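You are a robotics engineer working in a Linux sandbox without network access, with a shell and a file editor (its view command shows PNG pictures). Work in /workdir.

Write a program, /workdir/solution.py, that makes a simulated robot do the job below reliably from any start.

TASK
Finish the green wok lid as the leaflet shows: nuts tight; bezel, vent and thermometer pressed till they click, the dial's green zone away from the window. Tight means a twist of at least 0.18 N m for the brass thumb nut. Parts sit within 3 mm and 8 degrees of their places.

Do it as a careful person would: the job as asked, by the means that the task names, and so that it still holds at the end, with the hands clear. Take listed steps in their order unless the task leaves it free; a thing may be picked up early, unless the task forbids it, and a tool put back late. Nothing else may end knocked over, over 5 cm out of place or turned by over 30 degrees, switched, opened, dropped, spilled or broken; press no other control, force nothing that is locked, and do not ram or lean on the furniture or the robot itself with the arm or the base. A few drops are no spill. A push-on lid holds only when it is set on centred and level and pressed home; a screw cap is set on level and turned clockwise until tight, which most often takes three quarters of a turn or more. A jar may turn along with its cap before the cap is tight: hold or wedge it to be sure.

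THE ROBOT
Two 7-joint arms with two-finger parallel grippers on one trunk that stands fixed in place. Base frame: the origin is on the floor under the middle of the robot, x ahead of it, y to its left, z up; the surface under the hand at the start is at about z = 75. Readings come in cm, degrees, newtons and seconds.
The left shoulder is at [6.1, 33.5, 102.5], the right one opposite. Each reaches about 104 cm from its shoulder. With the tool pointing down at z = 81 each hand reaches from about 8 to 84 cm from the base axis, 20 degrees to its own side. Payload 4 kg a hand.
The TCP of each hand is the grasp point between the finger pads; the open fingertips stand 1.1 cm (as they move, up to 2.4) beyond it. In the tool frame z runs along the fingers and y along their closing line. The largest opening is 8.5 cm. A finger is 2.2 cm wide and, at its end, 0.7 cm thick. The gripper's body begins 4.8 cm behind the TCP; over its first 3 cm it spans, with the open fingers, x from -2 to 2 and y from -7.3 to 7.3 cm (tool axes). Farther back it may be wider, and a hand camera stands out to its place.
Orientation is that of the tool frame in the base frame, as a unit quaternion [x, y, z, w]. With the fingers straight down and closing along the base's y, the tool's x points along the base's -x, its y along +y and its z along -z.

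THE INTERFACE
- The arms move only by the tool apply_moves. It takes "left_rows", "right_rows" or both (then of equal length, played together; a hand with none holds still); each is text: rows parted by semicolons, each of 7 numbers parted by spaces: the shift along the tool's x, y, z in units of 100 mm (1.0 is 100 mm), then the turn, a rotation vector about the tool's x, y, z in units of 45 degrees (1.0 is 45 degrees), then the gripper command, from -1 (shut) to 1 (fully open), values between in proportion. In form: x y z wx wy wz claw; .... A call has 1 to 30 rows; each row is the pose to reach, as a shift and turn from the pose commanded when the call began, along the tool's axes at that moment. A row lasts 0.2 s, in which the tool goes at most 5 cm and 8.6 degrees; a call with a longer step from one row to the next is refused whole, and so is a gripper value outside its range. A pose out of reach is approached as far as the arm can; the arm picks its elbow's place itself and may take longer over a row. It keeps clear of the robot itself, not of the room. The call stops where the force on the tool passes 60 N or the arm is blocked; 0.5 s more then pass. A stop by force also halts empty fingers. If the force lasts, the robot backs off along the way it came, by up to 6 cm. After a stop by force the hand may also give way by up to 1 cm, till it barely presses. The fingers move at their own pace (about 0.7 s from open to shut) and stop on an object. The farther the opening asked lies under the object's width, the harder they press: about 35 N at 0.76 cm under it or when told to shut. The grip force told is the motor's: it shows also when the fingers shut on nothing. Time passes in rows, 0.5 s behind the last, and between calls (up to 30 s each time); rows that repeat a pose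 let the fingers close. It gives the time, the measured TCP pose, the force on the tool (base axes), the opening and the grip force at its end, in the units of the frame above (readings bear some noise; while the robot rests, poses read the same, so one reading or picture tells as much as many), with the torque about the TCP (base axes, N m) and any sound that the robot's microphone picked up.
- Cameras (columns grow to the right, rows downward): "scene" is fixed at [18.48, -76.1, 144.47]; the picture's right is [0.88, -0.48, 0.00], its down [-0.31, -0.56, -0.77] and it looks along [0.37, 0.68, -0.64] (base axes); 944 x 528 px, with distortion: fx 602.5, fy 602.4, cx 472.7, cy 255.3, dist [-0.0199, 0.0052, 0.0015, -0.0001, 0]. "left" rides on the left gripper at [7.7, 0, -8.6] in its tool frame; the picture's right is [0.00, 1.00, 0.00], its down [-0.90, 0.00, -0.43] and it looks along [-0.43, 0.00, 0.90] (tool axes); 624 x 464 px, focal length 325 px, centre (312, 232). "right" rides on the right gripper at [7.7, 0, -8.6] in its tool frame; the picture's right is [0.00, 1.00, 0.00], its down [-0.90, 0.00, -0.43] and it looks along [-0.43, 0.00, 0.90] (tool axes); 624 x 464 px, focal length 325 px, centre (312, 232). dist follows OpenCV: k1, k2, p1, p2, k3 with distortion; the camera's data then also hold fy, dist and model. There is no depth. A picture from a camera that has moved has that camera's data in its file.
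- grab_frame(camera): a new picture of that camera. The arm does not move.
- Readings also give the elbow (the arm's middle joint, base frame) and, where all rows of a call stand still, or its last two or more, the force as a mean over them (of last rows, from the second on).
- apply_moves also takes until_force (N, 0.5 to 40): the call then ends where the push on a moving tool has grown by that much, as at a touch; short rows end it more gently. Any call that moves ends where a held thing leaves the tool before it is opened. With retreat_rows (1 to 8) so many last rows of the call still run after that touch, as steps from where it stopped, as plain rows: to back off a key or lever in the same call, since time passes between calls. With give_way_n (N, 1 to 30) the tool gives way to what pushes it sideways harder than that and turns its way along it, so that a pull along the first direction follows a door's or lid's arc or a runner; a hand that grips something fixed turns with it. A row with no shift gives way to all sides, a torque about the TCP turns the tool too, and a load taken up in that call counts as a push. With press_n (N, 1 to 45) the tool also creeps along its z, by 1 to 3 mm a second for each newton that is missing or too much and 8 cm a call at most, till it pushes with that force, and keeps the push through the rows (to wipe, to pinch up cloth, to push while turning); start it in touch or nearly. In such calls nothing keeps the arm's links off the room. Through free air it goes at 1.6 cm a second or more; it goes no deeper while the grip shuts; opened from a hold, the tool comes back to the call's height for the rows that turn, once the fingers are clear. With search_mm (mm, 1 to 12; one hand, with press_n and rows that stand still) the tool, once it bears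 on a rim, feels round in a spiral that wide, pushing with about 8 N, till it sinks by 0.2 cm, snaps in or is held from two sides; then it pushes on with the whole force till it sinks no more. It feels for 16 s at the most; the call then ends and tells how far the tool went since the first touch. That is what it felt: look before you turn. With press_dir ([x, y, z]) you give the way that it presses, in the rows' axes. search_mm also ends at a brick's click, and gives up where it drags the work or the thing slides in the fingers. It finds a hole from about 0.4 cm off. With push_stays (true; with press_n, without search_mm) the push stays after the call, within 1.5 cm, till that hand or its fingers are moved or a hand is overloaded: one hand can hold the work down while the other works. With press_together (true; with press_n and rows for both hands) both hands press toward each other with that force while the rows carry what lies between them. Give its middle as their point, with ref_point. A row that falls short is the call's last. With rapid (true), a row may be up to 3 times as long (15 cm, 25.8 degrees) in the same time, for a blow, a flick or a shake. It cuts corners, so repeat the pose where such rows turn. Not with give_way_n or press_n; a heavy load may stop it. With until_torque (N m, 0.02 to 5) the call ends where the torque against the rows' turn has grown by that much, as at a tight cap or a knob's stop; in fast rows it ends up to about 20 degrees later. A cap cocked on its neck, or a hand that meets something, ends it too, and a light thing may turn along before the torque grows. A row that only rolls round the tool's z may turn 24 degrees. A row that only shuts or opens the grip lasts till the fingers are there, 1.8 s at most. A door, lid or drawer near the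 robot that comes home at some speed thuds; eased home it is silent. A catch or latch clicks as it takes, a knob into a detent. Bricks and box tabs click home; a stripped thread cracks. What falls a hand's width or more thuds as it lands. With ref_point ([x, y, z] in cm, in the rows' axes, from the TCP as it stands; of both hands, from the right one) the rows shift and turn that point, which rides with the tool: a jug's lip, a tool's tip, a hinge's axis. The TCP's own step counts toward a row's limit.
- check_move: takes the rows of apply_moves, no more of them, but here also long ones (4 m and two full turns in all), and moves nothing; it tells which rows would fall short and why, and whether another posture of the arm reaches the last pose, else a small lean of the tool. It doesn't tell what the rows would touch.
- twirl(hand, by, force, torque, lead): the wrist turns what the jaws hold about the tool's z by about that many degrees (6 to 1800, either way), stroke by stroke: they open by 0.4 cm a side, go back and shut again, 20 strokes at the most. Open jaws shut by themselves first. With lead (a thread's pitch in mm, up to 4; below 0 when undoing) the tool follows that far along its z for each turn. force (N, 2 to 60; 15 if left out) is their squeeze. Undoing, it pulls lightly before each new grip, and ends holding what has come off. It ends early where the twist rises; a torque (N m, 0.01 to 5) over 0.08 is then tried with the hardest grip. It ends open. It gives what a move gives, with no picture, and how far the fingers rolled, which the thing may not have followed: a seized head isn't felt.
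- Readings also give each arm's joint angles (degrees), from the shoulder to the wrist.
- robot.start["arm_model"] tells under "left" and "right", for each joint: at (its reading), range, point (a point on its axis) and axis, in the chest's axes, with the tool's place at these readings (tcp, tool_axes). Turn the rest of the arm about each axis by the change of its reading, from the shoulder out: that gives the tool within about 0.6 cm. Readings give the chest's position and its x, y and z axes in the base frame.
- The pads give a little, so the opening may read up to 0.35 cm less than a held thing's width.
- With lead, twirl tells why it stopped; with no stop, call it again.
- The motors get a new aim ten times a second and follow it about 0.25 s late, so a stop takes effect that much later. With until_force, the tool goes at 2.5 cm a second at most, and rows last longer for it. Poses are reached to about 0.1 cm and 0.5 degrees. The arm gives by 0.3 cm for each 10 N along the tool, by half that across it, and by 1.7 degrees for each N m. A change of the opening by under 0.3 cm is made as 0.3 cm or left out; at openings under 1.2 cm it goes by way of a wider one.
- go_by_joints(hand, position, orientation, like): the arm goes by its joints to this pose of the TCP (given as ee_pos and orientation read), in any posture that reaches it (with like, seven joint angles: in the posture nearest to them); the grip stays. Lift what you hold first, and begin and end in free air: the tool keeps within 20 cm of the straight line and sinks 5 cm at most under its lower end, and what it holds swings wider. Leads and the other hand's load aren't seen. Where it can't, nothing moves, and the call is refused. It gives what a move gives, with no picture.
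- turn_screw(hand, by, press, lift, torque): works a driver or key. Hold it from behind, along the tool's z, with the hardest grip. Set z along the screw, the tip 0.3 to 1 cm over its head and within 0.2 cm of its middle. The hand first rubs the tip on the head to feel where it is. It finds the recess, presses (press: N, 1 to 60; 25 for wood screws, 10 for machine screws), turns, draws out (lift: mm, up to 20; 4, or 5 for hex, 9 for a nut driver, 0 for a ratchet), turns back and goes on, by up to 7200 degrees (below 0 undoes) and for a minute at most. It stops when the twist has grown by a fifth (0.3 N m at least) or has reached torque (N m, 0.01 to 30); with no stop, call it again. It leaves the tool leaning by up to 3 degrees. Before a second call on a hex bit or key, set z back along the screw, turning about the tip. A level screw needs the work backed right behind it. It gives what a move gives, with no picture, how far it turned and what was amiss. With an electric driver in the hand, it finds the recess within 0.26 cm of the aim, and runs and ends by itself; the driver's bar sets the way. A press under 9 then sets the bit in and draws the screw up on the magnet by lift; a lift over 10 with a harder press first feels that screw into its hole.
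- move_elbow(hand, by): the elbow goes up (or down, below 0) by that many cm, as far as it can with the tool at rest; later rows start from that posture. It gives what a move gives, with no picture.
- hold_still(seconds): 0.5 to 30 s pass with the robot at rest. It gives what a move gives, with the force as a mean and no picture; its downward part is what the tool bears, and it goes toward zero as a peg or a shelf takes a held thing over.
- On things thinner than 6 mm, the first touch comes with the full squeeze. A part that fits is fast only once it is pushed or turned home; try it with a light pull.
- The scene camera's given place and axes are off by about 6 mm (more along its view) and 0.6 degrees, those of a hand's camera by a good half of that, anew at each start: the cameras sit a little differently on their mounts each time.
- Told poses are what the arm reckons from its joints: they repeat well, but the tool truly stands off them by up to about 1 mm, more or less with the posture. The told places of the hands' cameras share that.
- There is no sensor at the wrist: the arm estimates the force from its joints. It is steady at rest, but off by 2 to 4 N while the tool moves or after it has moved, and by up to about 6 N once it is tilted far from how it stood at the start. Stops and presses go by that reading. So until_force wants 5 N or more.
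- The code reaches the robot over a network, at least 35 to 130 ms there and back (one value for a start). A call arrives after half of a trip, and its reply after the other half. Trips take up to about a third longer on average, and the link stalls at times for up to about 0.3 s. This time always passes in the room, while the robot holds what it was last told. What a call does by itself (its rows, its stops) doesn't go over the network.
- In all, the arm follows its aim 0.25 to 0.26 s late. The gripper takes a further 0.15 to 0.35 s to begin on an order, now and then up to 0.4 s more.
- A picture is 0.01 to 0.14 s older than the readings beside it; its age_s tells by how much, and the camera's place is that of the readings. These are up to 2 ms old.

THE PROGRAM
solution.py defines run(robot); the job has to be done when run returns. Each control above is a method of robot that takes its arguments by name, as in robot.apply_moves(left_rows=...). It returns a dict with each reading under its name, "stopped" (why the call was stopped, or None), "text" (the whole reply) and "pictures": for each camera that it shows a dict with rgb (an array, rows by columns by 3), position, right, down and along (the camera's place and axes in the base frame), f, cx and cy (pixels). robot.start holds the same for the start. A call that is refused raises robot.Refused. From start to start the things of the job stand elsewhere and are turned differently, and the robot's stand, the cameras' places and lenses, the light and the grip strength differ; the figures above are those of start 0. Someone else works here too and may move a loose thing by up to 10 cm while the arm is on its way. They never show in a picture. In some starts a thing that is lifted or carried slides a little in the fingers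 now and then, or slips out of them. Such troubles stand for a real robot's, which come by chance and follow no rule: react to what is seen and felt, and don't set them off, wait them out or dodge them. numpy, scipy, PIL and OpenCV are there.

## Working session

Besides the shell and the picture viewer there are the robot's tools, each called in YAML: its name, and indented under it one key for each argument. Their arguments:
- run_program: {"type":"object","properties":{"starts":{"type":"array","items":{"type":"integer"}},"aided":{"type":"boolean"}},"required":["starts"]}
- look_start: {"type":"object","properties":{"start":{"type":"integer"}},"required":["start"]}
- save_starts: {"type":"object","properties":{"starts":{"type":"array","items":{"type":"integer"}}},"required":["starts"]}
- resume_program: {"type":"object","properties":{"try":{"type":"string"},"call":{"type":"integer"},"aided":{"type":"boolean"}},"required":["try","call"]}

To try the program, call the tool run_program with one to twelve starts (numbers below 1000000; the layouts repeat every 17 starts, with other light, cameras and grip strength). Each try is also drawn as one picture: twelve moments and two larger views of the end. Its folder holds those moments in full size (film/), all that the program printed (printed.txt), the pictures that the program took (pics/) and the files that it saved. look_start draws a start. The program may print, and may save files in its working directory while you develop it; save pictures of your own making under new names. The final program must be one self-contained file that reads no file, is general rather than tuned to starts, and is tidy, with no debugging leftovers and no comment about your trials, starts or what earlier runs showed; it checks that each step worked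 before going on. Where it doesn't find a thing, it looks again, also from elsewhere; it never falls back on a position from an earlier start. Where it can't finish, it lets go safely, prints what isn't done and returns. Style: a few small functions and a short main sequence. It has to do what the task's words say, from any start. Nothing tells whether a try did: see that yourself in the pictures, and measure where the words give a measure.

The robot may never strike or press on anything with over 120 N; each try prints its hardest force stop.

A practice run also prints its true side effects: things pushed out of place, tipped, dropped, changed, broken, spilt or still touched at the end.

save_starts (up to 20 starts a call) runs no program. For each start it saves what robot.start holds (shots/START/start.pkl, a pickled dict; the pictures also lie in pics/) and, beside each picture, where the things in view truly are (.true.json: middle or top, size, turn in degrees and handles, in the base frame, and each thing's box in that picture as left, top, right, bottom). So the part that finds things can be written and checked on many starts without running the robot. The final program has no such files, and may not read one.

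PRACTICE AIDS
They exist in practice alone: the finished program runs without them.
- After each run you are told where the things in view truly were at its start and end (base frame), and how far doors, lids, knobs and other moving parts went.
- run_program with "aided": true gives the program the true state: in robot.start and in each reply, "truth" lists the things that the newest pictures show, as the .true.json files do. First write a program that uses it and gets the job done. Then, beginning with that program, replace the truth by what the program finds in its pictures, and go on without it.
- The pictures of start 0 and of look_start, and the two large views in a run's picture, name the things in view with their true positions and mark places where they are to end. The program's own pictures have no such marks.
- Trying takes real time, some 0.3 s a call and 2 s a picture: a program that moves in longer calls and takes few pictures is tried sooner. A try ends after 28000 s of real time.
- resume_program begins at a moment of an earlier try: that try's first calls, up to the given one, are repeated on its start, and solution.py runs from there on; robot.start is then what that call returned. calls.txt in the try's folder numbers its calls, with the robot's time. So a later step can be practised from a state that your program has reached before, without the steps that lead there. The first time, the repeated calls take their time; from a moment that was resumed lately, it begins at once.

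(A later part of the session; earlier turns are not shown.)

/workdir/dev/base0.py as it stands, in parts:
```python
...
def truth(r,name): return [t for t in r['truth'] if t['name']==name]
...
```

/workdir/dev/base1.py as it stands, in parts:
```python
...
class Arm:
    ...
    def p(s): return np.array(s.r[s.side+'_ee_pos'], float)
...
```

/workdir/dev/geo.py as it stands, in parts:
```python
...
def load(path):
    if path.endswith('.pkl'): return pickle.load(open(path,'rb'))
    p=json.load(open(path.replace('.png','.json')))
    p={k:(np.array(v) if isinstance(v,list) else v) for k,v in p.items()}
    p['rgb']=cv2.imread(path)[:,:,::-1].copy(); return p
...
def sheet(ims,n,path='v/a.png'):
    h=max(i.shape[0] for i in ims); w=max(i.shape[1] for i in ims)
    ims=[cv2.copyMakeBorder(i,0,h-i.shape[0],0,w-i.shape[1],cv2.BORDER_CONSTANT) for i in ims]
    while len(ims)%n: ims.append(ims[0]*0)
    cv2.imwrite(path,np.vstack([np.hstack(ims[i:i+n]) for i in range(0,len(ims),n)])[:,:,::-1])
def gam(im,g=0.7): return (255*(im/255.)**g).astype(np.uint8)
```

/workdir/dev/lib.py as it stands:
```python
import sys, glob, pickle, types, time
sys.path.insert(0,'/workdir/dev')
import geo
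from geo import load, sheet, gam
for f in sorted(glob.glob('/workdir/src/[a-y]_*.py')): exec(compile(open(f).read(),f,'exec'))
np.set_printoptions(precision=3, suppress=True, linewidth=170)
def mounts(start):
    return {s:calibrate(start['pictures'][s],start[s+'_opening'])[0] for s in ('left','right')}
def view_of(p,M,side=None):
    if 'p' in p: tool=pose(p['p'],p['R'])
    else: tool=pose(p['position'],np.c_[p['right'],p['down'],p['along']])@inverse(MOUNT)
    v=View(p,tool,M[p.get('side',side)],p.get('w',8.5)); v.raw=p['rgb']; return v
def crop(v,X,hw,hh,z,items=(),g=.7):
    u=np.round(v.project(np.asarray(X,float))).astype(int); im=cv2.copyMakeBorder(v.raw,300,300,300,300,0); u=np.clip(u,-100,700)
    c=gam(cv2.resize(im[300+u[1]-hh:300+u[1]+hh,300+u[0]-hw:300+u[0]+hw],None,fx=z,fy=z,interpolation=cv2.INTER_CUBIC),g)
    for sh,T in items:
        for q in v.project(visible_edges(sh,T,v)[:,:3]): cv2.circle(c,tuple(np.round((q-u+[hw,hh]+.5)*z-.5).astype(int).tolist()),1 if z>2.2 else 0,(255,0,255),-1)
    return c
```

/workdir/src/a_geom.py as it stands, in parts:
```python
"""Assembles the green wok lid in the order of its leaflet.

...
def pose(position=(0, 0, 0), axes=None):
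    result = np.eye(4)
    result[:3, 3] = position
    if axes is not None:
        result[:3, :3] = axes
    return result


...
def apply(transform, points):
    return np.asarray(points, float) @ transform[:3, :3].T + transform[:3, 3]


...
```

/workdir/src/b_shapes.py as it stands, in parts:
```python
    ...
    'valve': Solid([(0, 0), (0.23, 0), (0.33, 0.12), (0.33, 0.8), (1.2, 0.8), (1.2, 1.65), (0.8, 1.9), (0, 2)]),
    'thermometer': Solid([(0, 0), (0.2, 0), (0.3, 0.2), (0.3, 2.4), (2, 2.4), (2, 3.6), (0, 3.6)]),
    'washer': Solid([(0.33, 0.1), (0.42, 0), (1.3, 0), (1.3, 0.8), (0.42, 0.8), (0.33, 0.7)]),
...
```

View /workdir/v/a.png

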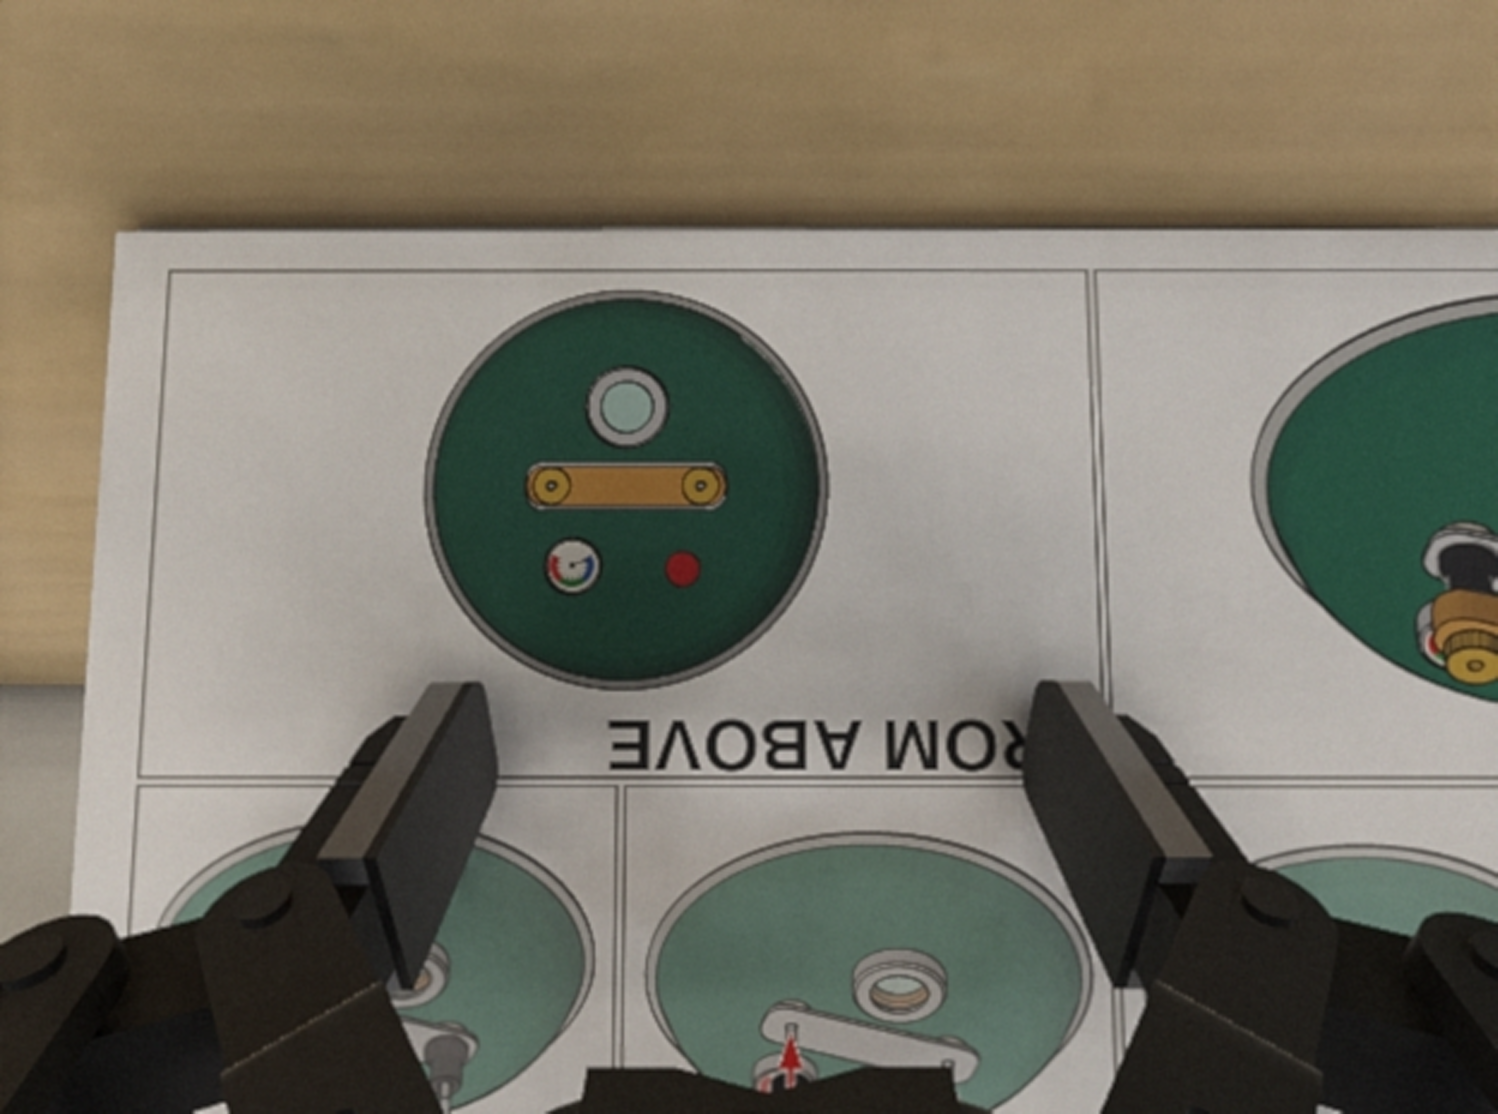

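View /workdir/v/b.png

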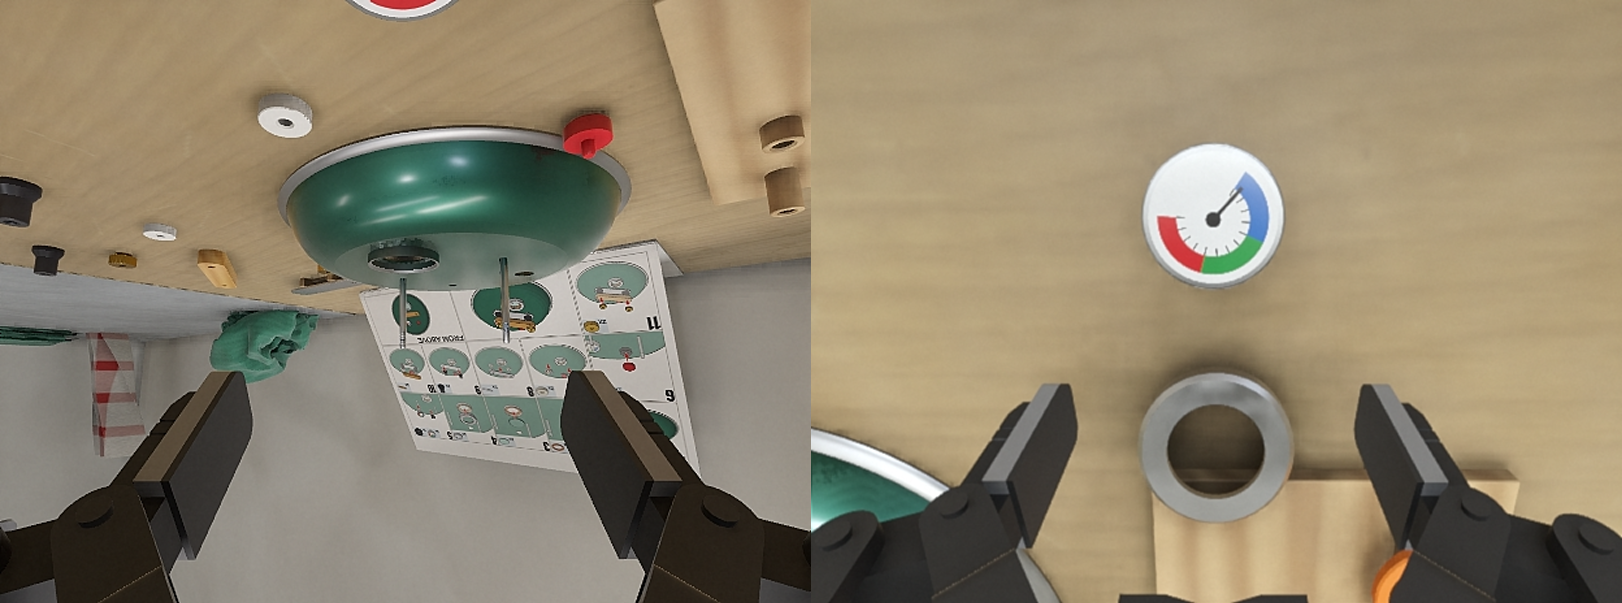

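```bash
cd /workdir && cat > /tmp/l.py <<'E'
import sys; sys.path.insert(0,'/workdir/dev')
from lib import *
import json
own=('seal','pane','bezel','grommet','valve','thermometer','washer','post','nut','shield','bar','lid')
for s in range(17):
    T={}
    for f in glob.glob(f'shots/{s}/**/*.true.json',recursive=True):
        j=json.load(open(f))
        for t in (j if isinstance(j,list) else j['things']): T[(t['name'],tuple(t['centre']))]=t
    T=list(T.values())
    mine=[t for t in T if t['name'].split()[-1] in own and t['name'] in ('green wok lid','orange window seal','window pane','heat shield','beech lid bar','white heat washer','black lid post','window bezel','black vent grommet','red steam valve','lid thermometer','brass thumb nut')]
    oth=[t for t in T if t not in mine and 'leaflet' not in t['name']]
    lf=[t for t in T if t['name']=='wok lid leaflet'][0]
    g=lambda n:[t for t in mine if t['name'].endswith(n)]
    d=min(((np.hypot(*(np.subtract(a['centre'],b['centre']))[:2]),a['name'].split()[-1],b['name']) for a in mine for b in oth),default=None)
    fx=lf['centre'][0]-8.7
    dl=min((np.hypot(max(fx-a['centre'][0],0),max(abs(a['centre'][1]-lf['centre'][1])-21,0)),a['name'].split()[-1],a['centre'][:2]) for a in mine)
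    print(s,len(mine),'lid',g('lid')[0]['centre'][:2],g('lid')[0]['yaw'],'leaf',lf['centre'][:2],lf['yaw'],'near %.1f'%dl[0],dl[1:],'| foreign %.1f'%d[0],d[1:],'| seal',[(t['centre'],t['yaw']) for t in g('seal')+g('pane')],'sh',[(t['centre'],t['yaw']) for t in g('shield')+g('bar')])
st=load('runs/006_start17/start.pkl')
print(st.keys()); print(st['arm_model']['left'])
E
python3 /tmp/l.py
```

```text
Traceback (most recent call last):
  File "/tmp/l.py", line 13, in <module>
    lf=[t for t in T if t['name']=='wok lid leaflet'][0]
       ~~~~~~~~~~~~~~~~~~~~~~~~~~~~~~~~~~~~~~~~~~~~~~^^^
IndexError: list index out of range
```

View /workdir/v/sc1.png

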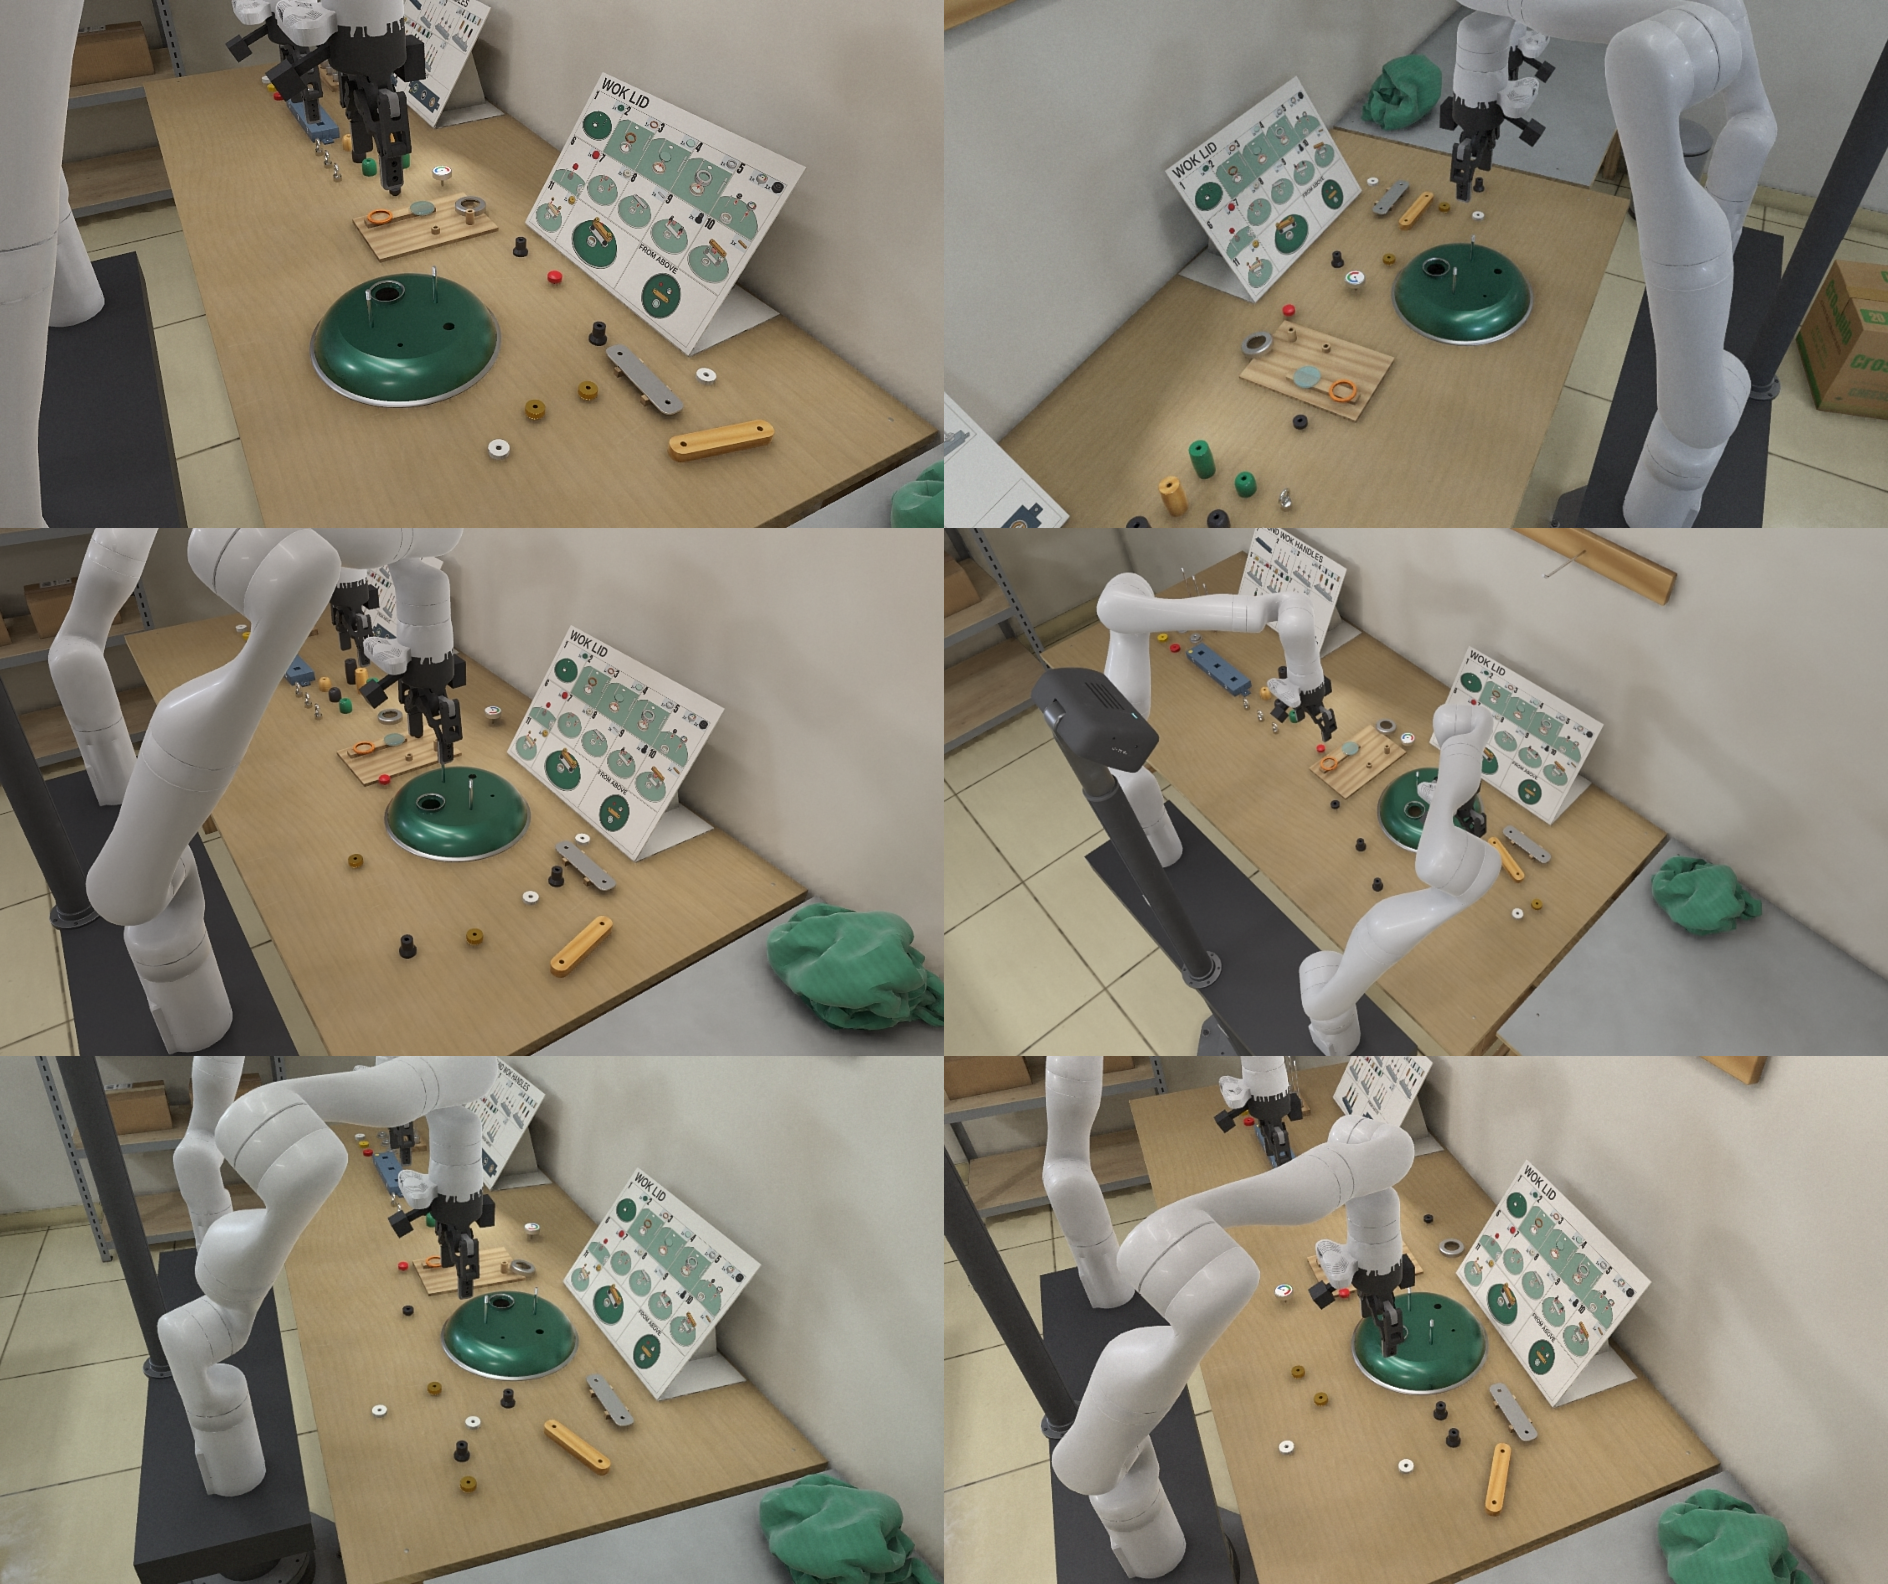

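```bash
cd /workdir && ls shots/0 shots/0/pics; cat > /tmp/l.py <<'E'
import sys; sys.path.insert(0,'/workdir/dev')
from lib import *
ims=[]
for s,side in ((6,'right'),(7,'left'),(11,'right'),(10,'right')):
    st=load(f'shots/{s}/start.pkl'); p=st['pictures']['scene']
    T=pose(st[side+'_ee_pos'],Rotation.from_quat(st[side+'_orientation']).as_matrix())
    R=np.array([p['right'],p['down'],p['along']]); K=np.array([[p['f'],0,p['cx']],[0,p.get('fy',p['f']),p['cy']],[0,0,1]])
    pr=lambda X: cv2.projectPoints((apply(T,X)-p['position'])@R.T,np.zeros(3),np.zeros(3),K,np.array(p.get('dist',[0]*5),float))[0][:,0]
    c=pr(np.array([[0,0,-12.]]))[0].astype(int); im=cv2.copyMakeBorder(p['rgb'],200,200,200,200,0)
    z=3; im=gam(cv2.resize(im[200+c[1]-115:200+c[1]+115,200+c[0]-100:200+c[0]+100],None,fx=z,fy=z,interpolation=cv2.INTER_CUBIC),.55)
    for x in range(-10,13,2):
        for zz in range(-24,4,2):
            q=((pr(np.array([[x,0,zz]],float))[0]-c+[100,115])*z).astype(int)
            cv2.circle(im,tuple(q.tolist()),2,(255,0,0) if x%10==0 or zz%10==0 else (0,0,255),-1)
    ims.append(im)
sheet(ims,2)
st=load('runs/006_start17/start.pkl')
print(st.keys()); print(st['arm_model']['left'])
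E
python3 /tmp/l.py; head -c 600 shots/0/pics/*scene*.true.json
```

```text
shots/0:
pics
start.pkl

shots/0/pics:
000_left.json
000_left.png
000_left.true.json
000_right.json
000_right.png
000_right.true.json
000_scene.json
000_scene.png
000_scene.true.json
dict_keys(['stopped', 'text', 'time', 'left_ee_pos', 'left_orientation', 'left_contact_force', 'left_torque', 'left_opening', 'left_grasp_force', 'left_joint angles', 'left_elbow', 'right_ee_pos', 'right_orientation', 'right_contact_force', 'right_torque', 'right_opening', 'right_grasp_force', 'right_joint angles', 'right_elbow', 'chest position', 'chest axes', 'truth', 'pictures', 'arm_model'])
{'at': [-8.83, 32.16, -48.38, 76.94, 23.76, 81.15, 141.34], 'range': [[-175.0, 175.0], [-126.0, 126.0], [-175.0, 175.0], [2.0, 145.0], [-175.0, 175.0], [-117.0, 117.0], [-175.0, 175.0]], 'point': [[6.0, 33.0, -12.84], [5.92, 33.53, 0.0], [16.89, 35.88, 17.81], [27.62, 37.12, 35.87], [43.37, 23.78, 32.93], [51.54, 17.23, 31.31], [51.54, 17.21, 14.57]], 'axis': [[0.0, 0.0, -1.0], [-0.1535, 0.9881, 0.0], [0.526, 0.0817, 0.8465], [0.5234, 0.7535, -0.398], [0.7719, -0.617, -0.1531], [0.6244, 0.7811, 0.0001], [0.0006, -0.0003, -1.0]], 'slides': [False, False, False, False, False, False, False], 'tcp': [51.55, 17.2, 0.36], 'tool_axes': [[-1.0, -0.0004, -0.0006], [-0.0004, 1.0, -0.0003], [0.0006, -0.0003, -1.0]]}
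{"time_s": 0.0, "things": [{"name": "green wok lid", "centre": [67.8, -6.0, 80.5], "size": [27.7, 27.7, 11.0], "yaw": -88.0, "tilt": 0, "foot_top_z": [75.0, 86.0], "box": [440, 192, 594, 310]}, {"name": "orange window seal", "centre": [57.8, 23.8, 77.0], "size": [4.6, 4.6, 0.5], "yaw": -87.0, "tilt": 0, "foot_top_z": [76.8, 77.3], "box": [388, 178, 410, 192]}, {"name": "window pane", "centre": [65.9, 23.3, 77.0], "size": [4.6, 4.6, 0.5], "yaw": -90.0, "tilt": 0, "foot_top_z": [76.8, 77.3], "box": [431, 171, 446, 182]}, {"name": "heat shield", "centre": [75.8, -31.5, 76.3], "size": [14.0, 3.4, 
```

View /workdir/v/a.png

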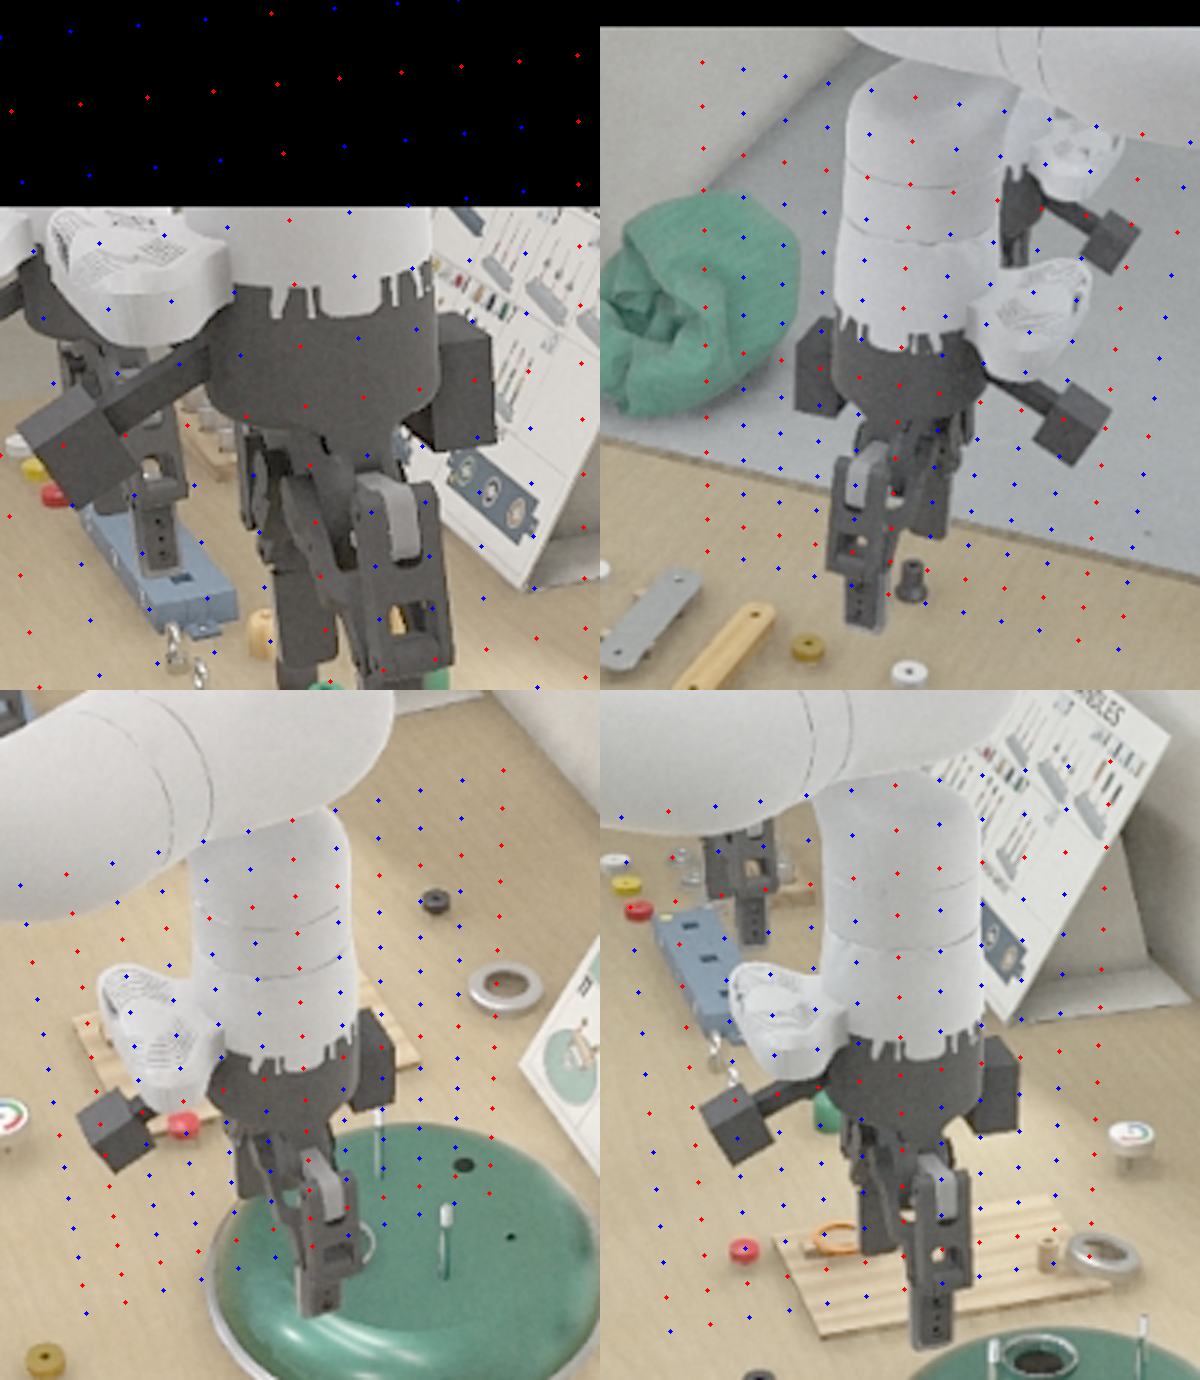

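```bash
cd /workdir && cat > /tmp/l.py <<'E'
import sys; sys.path.insert(0,'/workdir/dev')
from lib import *
import json
for s in range(17):
    T={}
    for f in glob.glob(f'shots/{s}/pics/*.true.json'):
        for t in json.load(open(f))['things']: T[(t['name'],tuple(t['centre']))]=t
    T=list(T.values())
    mine=[t for t in T if t['name'] in ('green wok lid','orange window seal','window pane','heat shield','beech lid bar','white heat washer','black lid post','window bezel','black vent grommet','red steam valve','lid thermometer','brass thumb nut')]
    oth=[t for t in T if t not in mine and 'leaflet' not in t['name']]
    g=lambda n:[t for t in mine if t['name'].endswith(n)]
    d=min(((np.hypot(*(np.subtract(a['centre'],b['centre']))[:2]),a['name'].split()[-1],b['name']) for a in mine for b in oth),default=(0,))
    sl=g('seal')[0]['centre'] if g('seal') else [g('pane')[0]['centre'][0]-8.1,g('pane')[0]['centre'][1]+.5] if g('pane') else [0,0]
    fx,fy=sl[0]+86-57.8,sl[1]-23.8-14.3
    dl=min((np.hypot(max(fx-a['centre'][0],0),max(abs(a['centre'][1]-fy)-21,0)),a['name'].split()[-1],a['centre'][:2]) for a in mine)
    print(s,len(mine),'lid',g('lid')[0]['centre'][:2],g('lid')[0]['yaw'],'leafnear %.1f'%dl[0],dl[1:],'| foreign %.1f'%d[0],d[1:],'|',[(*t['centre'][:2],t['yaw']) for t in g('seal')+g('pane')+g('shield')+g('bar')],[t['centre'] for t in T if t['name']=='wok lid leaflet'])
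E
python3 /tmp/l.py
```

```text
0 15 lid [67.8, -6.0] -88.0 leafnear 10.2 ('shield', [75.8, -31.5]) | foreign 0.0 () | [(57.8, 23.8, -87.0), (65.9, 23.3, -90.0), (75.8, -31.5, -90.0), (62.8, -36.2, 125.0)] []
1 15 lid [60.4, -10.0] -89.0 leafnear 0.0 ('washer', [86.3, -39.9]) | foreign 17.8 ('thermometer', 'eye nut') | [(53.4, 17.9, -91.0), (60.2, 18.4, -96.0), (70.8, -36.5, -90.0), (61.7, -33.9, -81.0)] []
2 15 lid [67.2, 2.7] -85.0 leafnear 5.8 ('nut', [81.7, -29.3]) | foreign 0.0 () | [(58.1, 33.3, -90.0), (65.8, 33.6, -94.0), (75.8, -21.5, -90.0), (64.7, -17.3, -1.0)] []
3 15 lid [69.6, -7.7] -89.0 leafnear 10.5 ('shield', [80.8, -31.5]) | foreign 12.8 ('bezel', 'eye nut') | [(63.1, 23.3, -90.0), (70.9, 23.3, -90.0), (80.8, -31.5, -90.0), (75.2, -35.0, -83.0)] []
4 15 lid [66.2, 1.5] -84.0 leafnear 11.2 ('shield', [75.8, -26.5]) | foreign 15.5 ('valve', 'eye nut') | [(58.8, 28.6, -92.0), (66.1, 28.4, -96.0), (75.8, -26.5, -90.0), (73.2, -39.2, 156.0)] []
5 15 lid [65.9, 7.3] -92.0 leafnear 10.5 ('shield', [75.8, -16.5]) | foreign 18.5 ('valve', 'eye nut') | [(58.1, 38.3, -90.0), (65.9, 38.3, -90.0), (75.8, -16.5, -90.0), (64.8, -17.9, -90.0)] []
6 15 lid [50.7, 1.8] -174.0 leafnear 1.9 ('washer', [84.4, -24.5]) | foreign 13.9 ('grommet', 'eye nut') | [(58.1, 33.3, -90.0), (66.3, 32.7, -89.0), (75.8, -21.5, -90.0), (78.0, -34.3, 167.0)] []
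7 15 lid [49.2, 0.8] 92.0 leafnear 3.7 ('washer', [82.6, -26.4]) | foreign 0.0 () | [(58.1, 33.3, -90.0), (65.2, 33.1, -96.0), (75.3, -21.5, -91.0), (68.1, -19.6, -93.0)] []
8 15 lid [60.3, -11.0] -90.0 leafnear 6.4 ('washer', [75.6, -30.0]) | foreign 17.1 ('bezel', 'eye nut') | [(53.8, 18.1, -96.0), (60.9, 17.9, -85.0), (70.8, -36.5, -90.0), (59.2, -50.5, 16.0)] []
9 15 lid [62.3, -6.2] -94.0 leafnear 10.5 ('shield', [70.8, -31.5]) | foreign 15.3 ('valve', 'eye nut') | [(53.1, 23.3, -90.0), (60.9, 23.3, -90.0), (70.8, -31.5, -90.0), (63.8, -30.5, -106.0)] []
10 15 lid [60.8, -12.0] 180.0 leafnear 10.8 ('shield', [70.8, -36.5]) | foreign 20.7 ('valve', 'eye nut') | [(53.4, 17.8, -81.0), (61.6, 17.9, -100.0), (70.8, -36.5, -90.0), (60.5, -45.0, 113.0)] []
11 15 lid [62.5, -7.5] -89.0 leafnear 10.5 ('shield', [70.8, -31.5]) | foreign 21.2 ('seal', 'eye nut') | [(53.1, 23.3, -90.0), (60.9, 23.3, -90.0), (70.8, -31.5, -90.0), (61.8, -43.0, 54.0)] []
12 15 lid [64.2, 5.0] -2.0 leafnear 0.0 ('washer', [86.4, -18.1]) | foreign 11.6 ('bezel', 'eye nut') | [(58.1, 33.3, -90.0), (65.8, 33.4, -85.0), (75.8, -21.5, -90.0), (65.5, -18.0, -99.0)] []
13 15 lid [60.3, -6.0] -90.0 leafnear 4.6 ('washer', [76.7, -24.1]) | foreign 21.2 ('seal', 'eye nut') | [(53.1, 23.3, -90.0), (60.9, 23.3, -90.0), (70.8, -31.5, -90.0), (62.0, -34.9, -107.0)] []
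14 15 lid [65.3, -6.0] -90.0 leafnear 3.2 ('nut', [85.0, -38.7]) | foreign 18.1 ('thermometer', 'eye nut') | [(58.1, 23.3, -90.0), (65.9, 23.3, -90.0), (75.8, -31.5, -90.0), (64.8, -36.1, -78.0)] []
15 15 lid [62.6, -3.0] -87.0 leafnear 4.1 ('washer', [80.4, -34.8]) | foreign 0.0 () | [(53.1, 28.3, -90.0), (60.7, 27.8, -95.0), (70.8, -26.5, -90.0), (60.2, -30.5, -87.0)] []
16 15 lid [60.6, -1.3] -95.0 leafnear 5.4 ('nut', [75.9, -22.1]) | foreign 15.4 ('valve', 'eye nut') | [(53.1, 28.3, -90.0), (60.6, 28.9, -94.0), (70.8, -26.5, -90.0), (62.1, -26.5, -81.0)] []
```

```bash
cd /workdir && cat > /tmp/l.py <<'E'
import sys; sys.path.insert(0,'/workdir/dev')
from lib import *
for s in (17,19,23,24,25,27,29,30):
    T=load(f'runs/006_start{s}/truth.pkl'); print(s%17,[(t['centre'],t['yaw']) for t in T if t['name']=='wok lid leaflet'],[t['centre'] for t in T if t['name']=='heat shield'])
ims=[]
for s in (1,12,14,15):
    ims.append(load(f'shots/{s}/start.pkl')['pictures']['scene']['rgb'])
sheet(ims,2)
E
python3 /tmp/l.py
```

```text
0 [([94.7, -14.2, 88.3], -90.0)] [[75.8, -31.5, 76.3]]
2 [([93.9, -1.0, 88.3], -90.0)] [[75.8, -21.5, 76.3]]
6 [([93.2, 1.4, 88.3], -86.0)] [[75.8, -21.5, 76.3]]
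7 [([93.6, -1.3, 88.3], -92.0)] [[75.3, -21.5, 76.3]]
8 [([89.5, -18.8, 88.3], -91.0)] [[70.8, -36.5, 76.3]]
10 [([89.1, -17.5, 88.3], -90.0)] [[70.8, -36.5, 76.3]]
12 [([92.6, 8.3, 88.3], -89.0)] [[75.8, -21.5, 76.3]]
13 [([90.0, -9.9, 88.3], -91.0)] [[70.8, -31.5, 76.3]]
```

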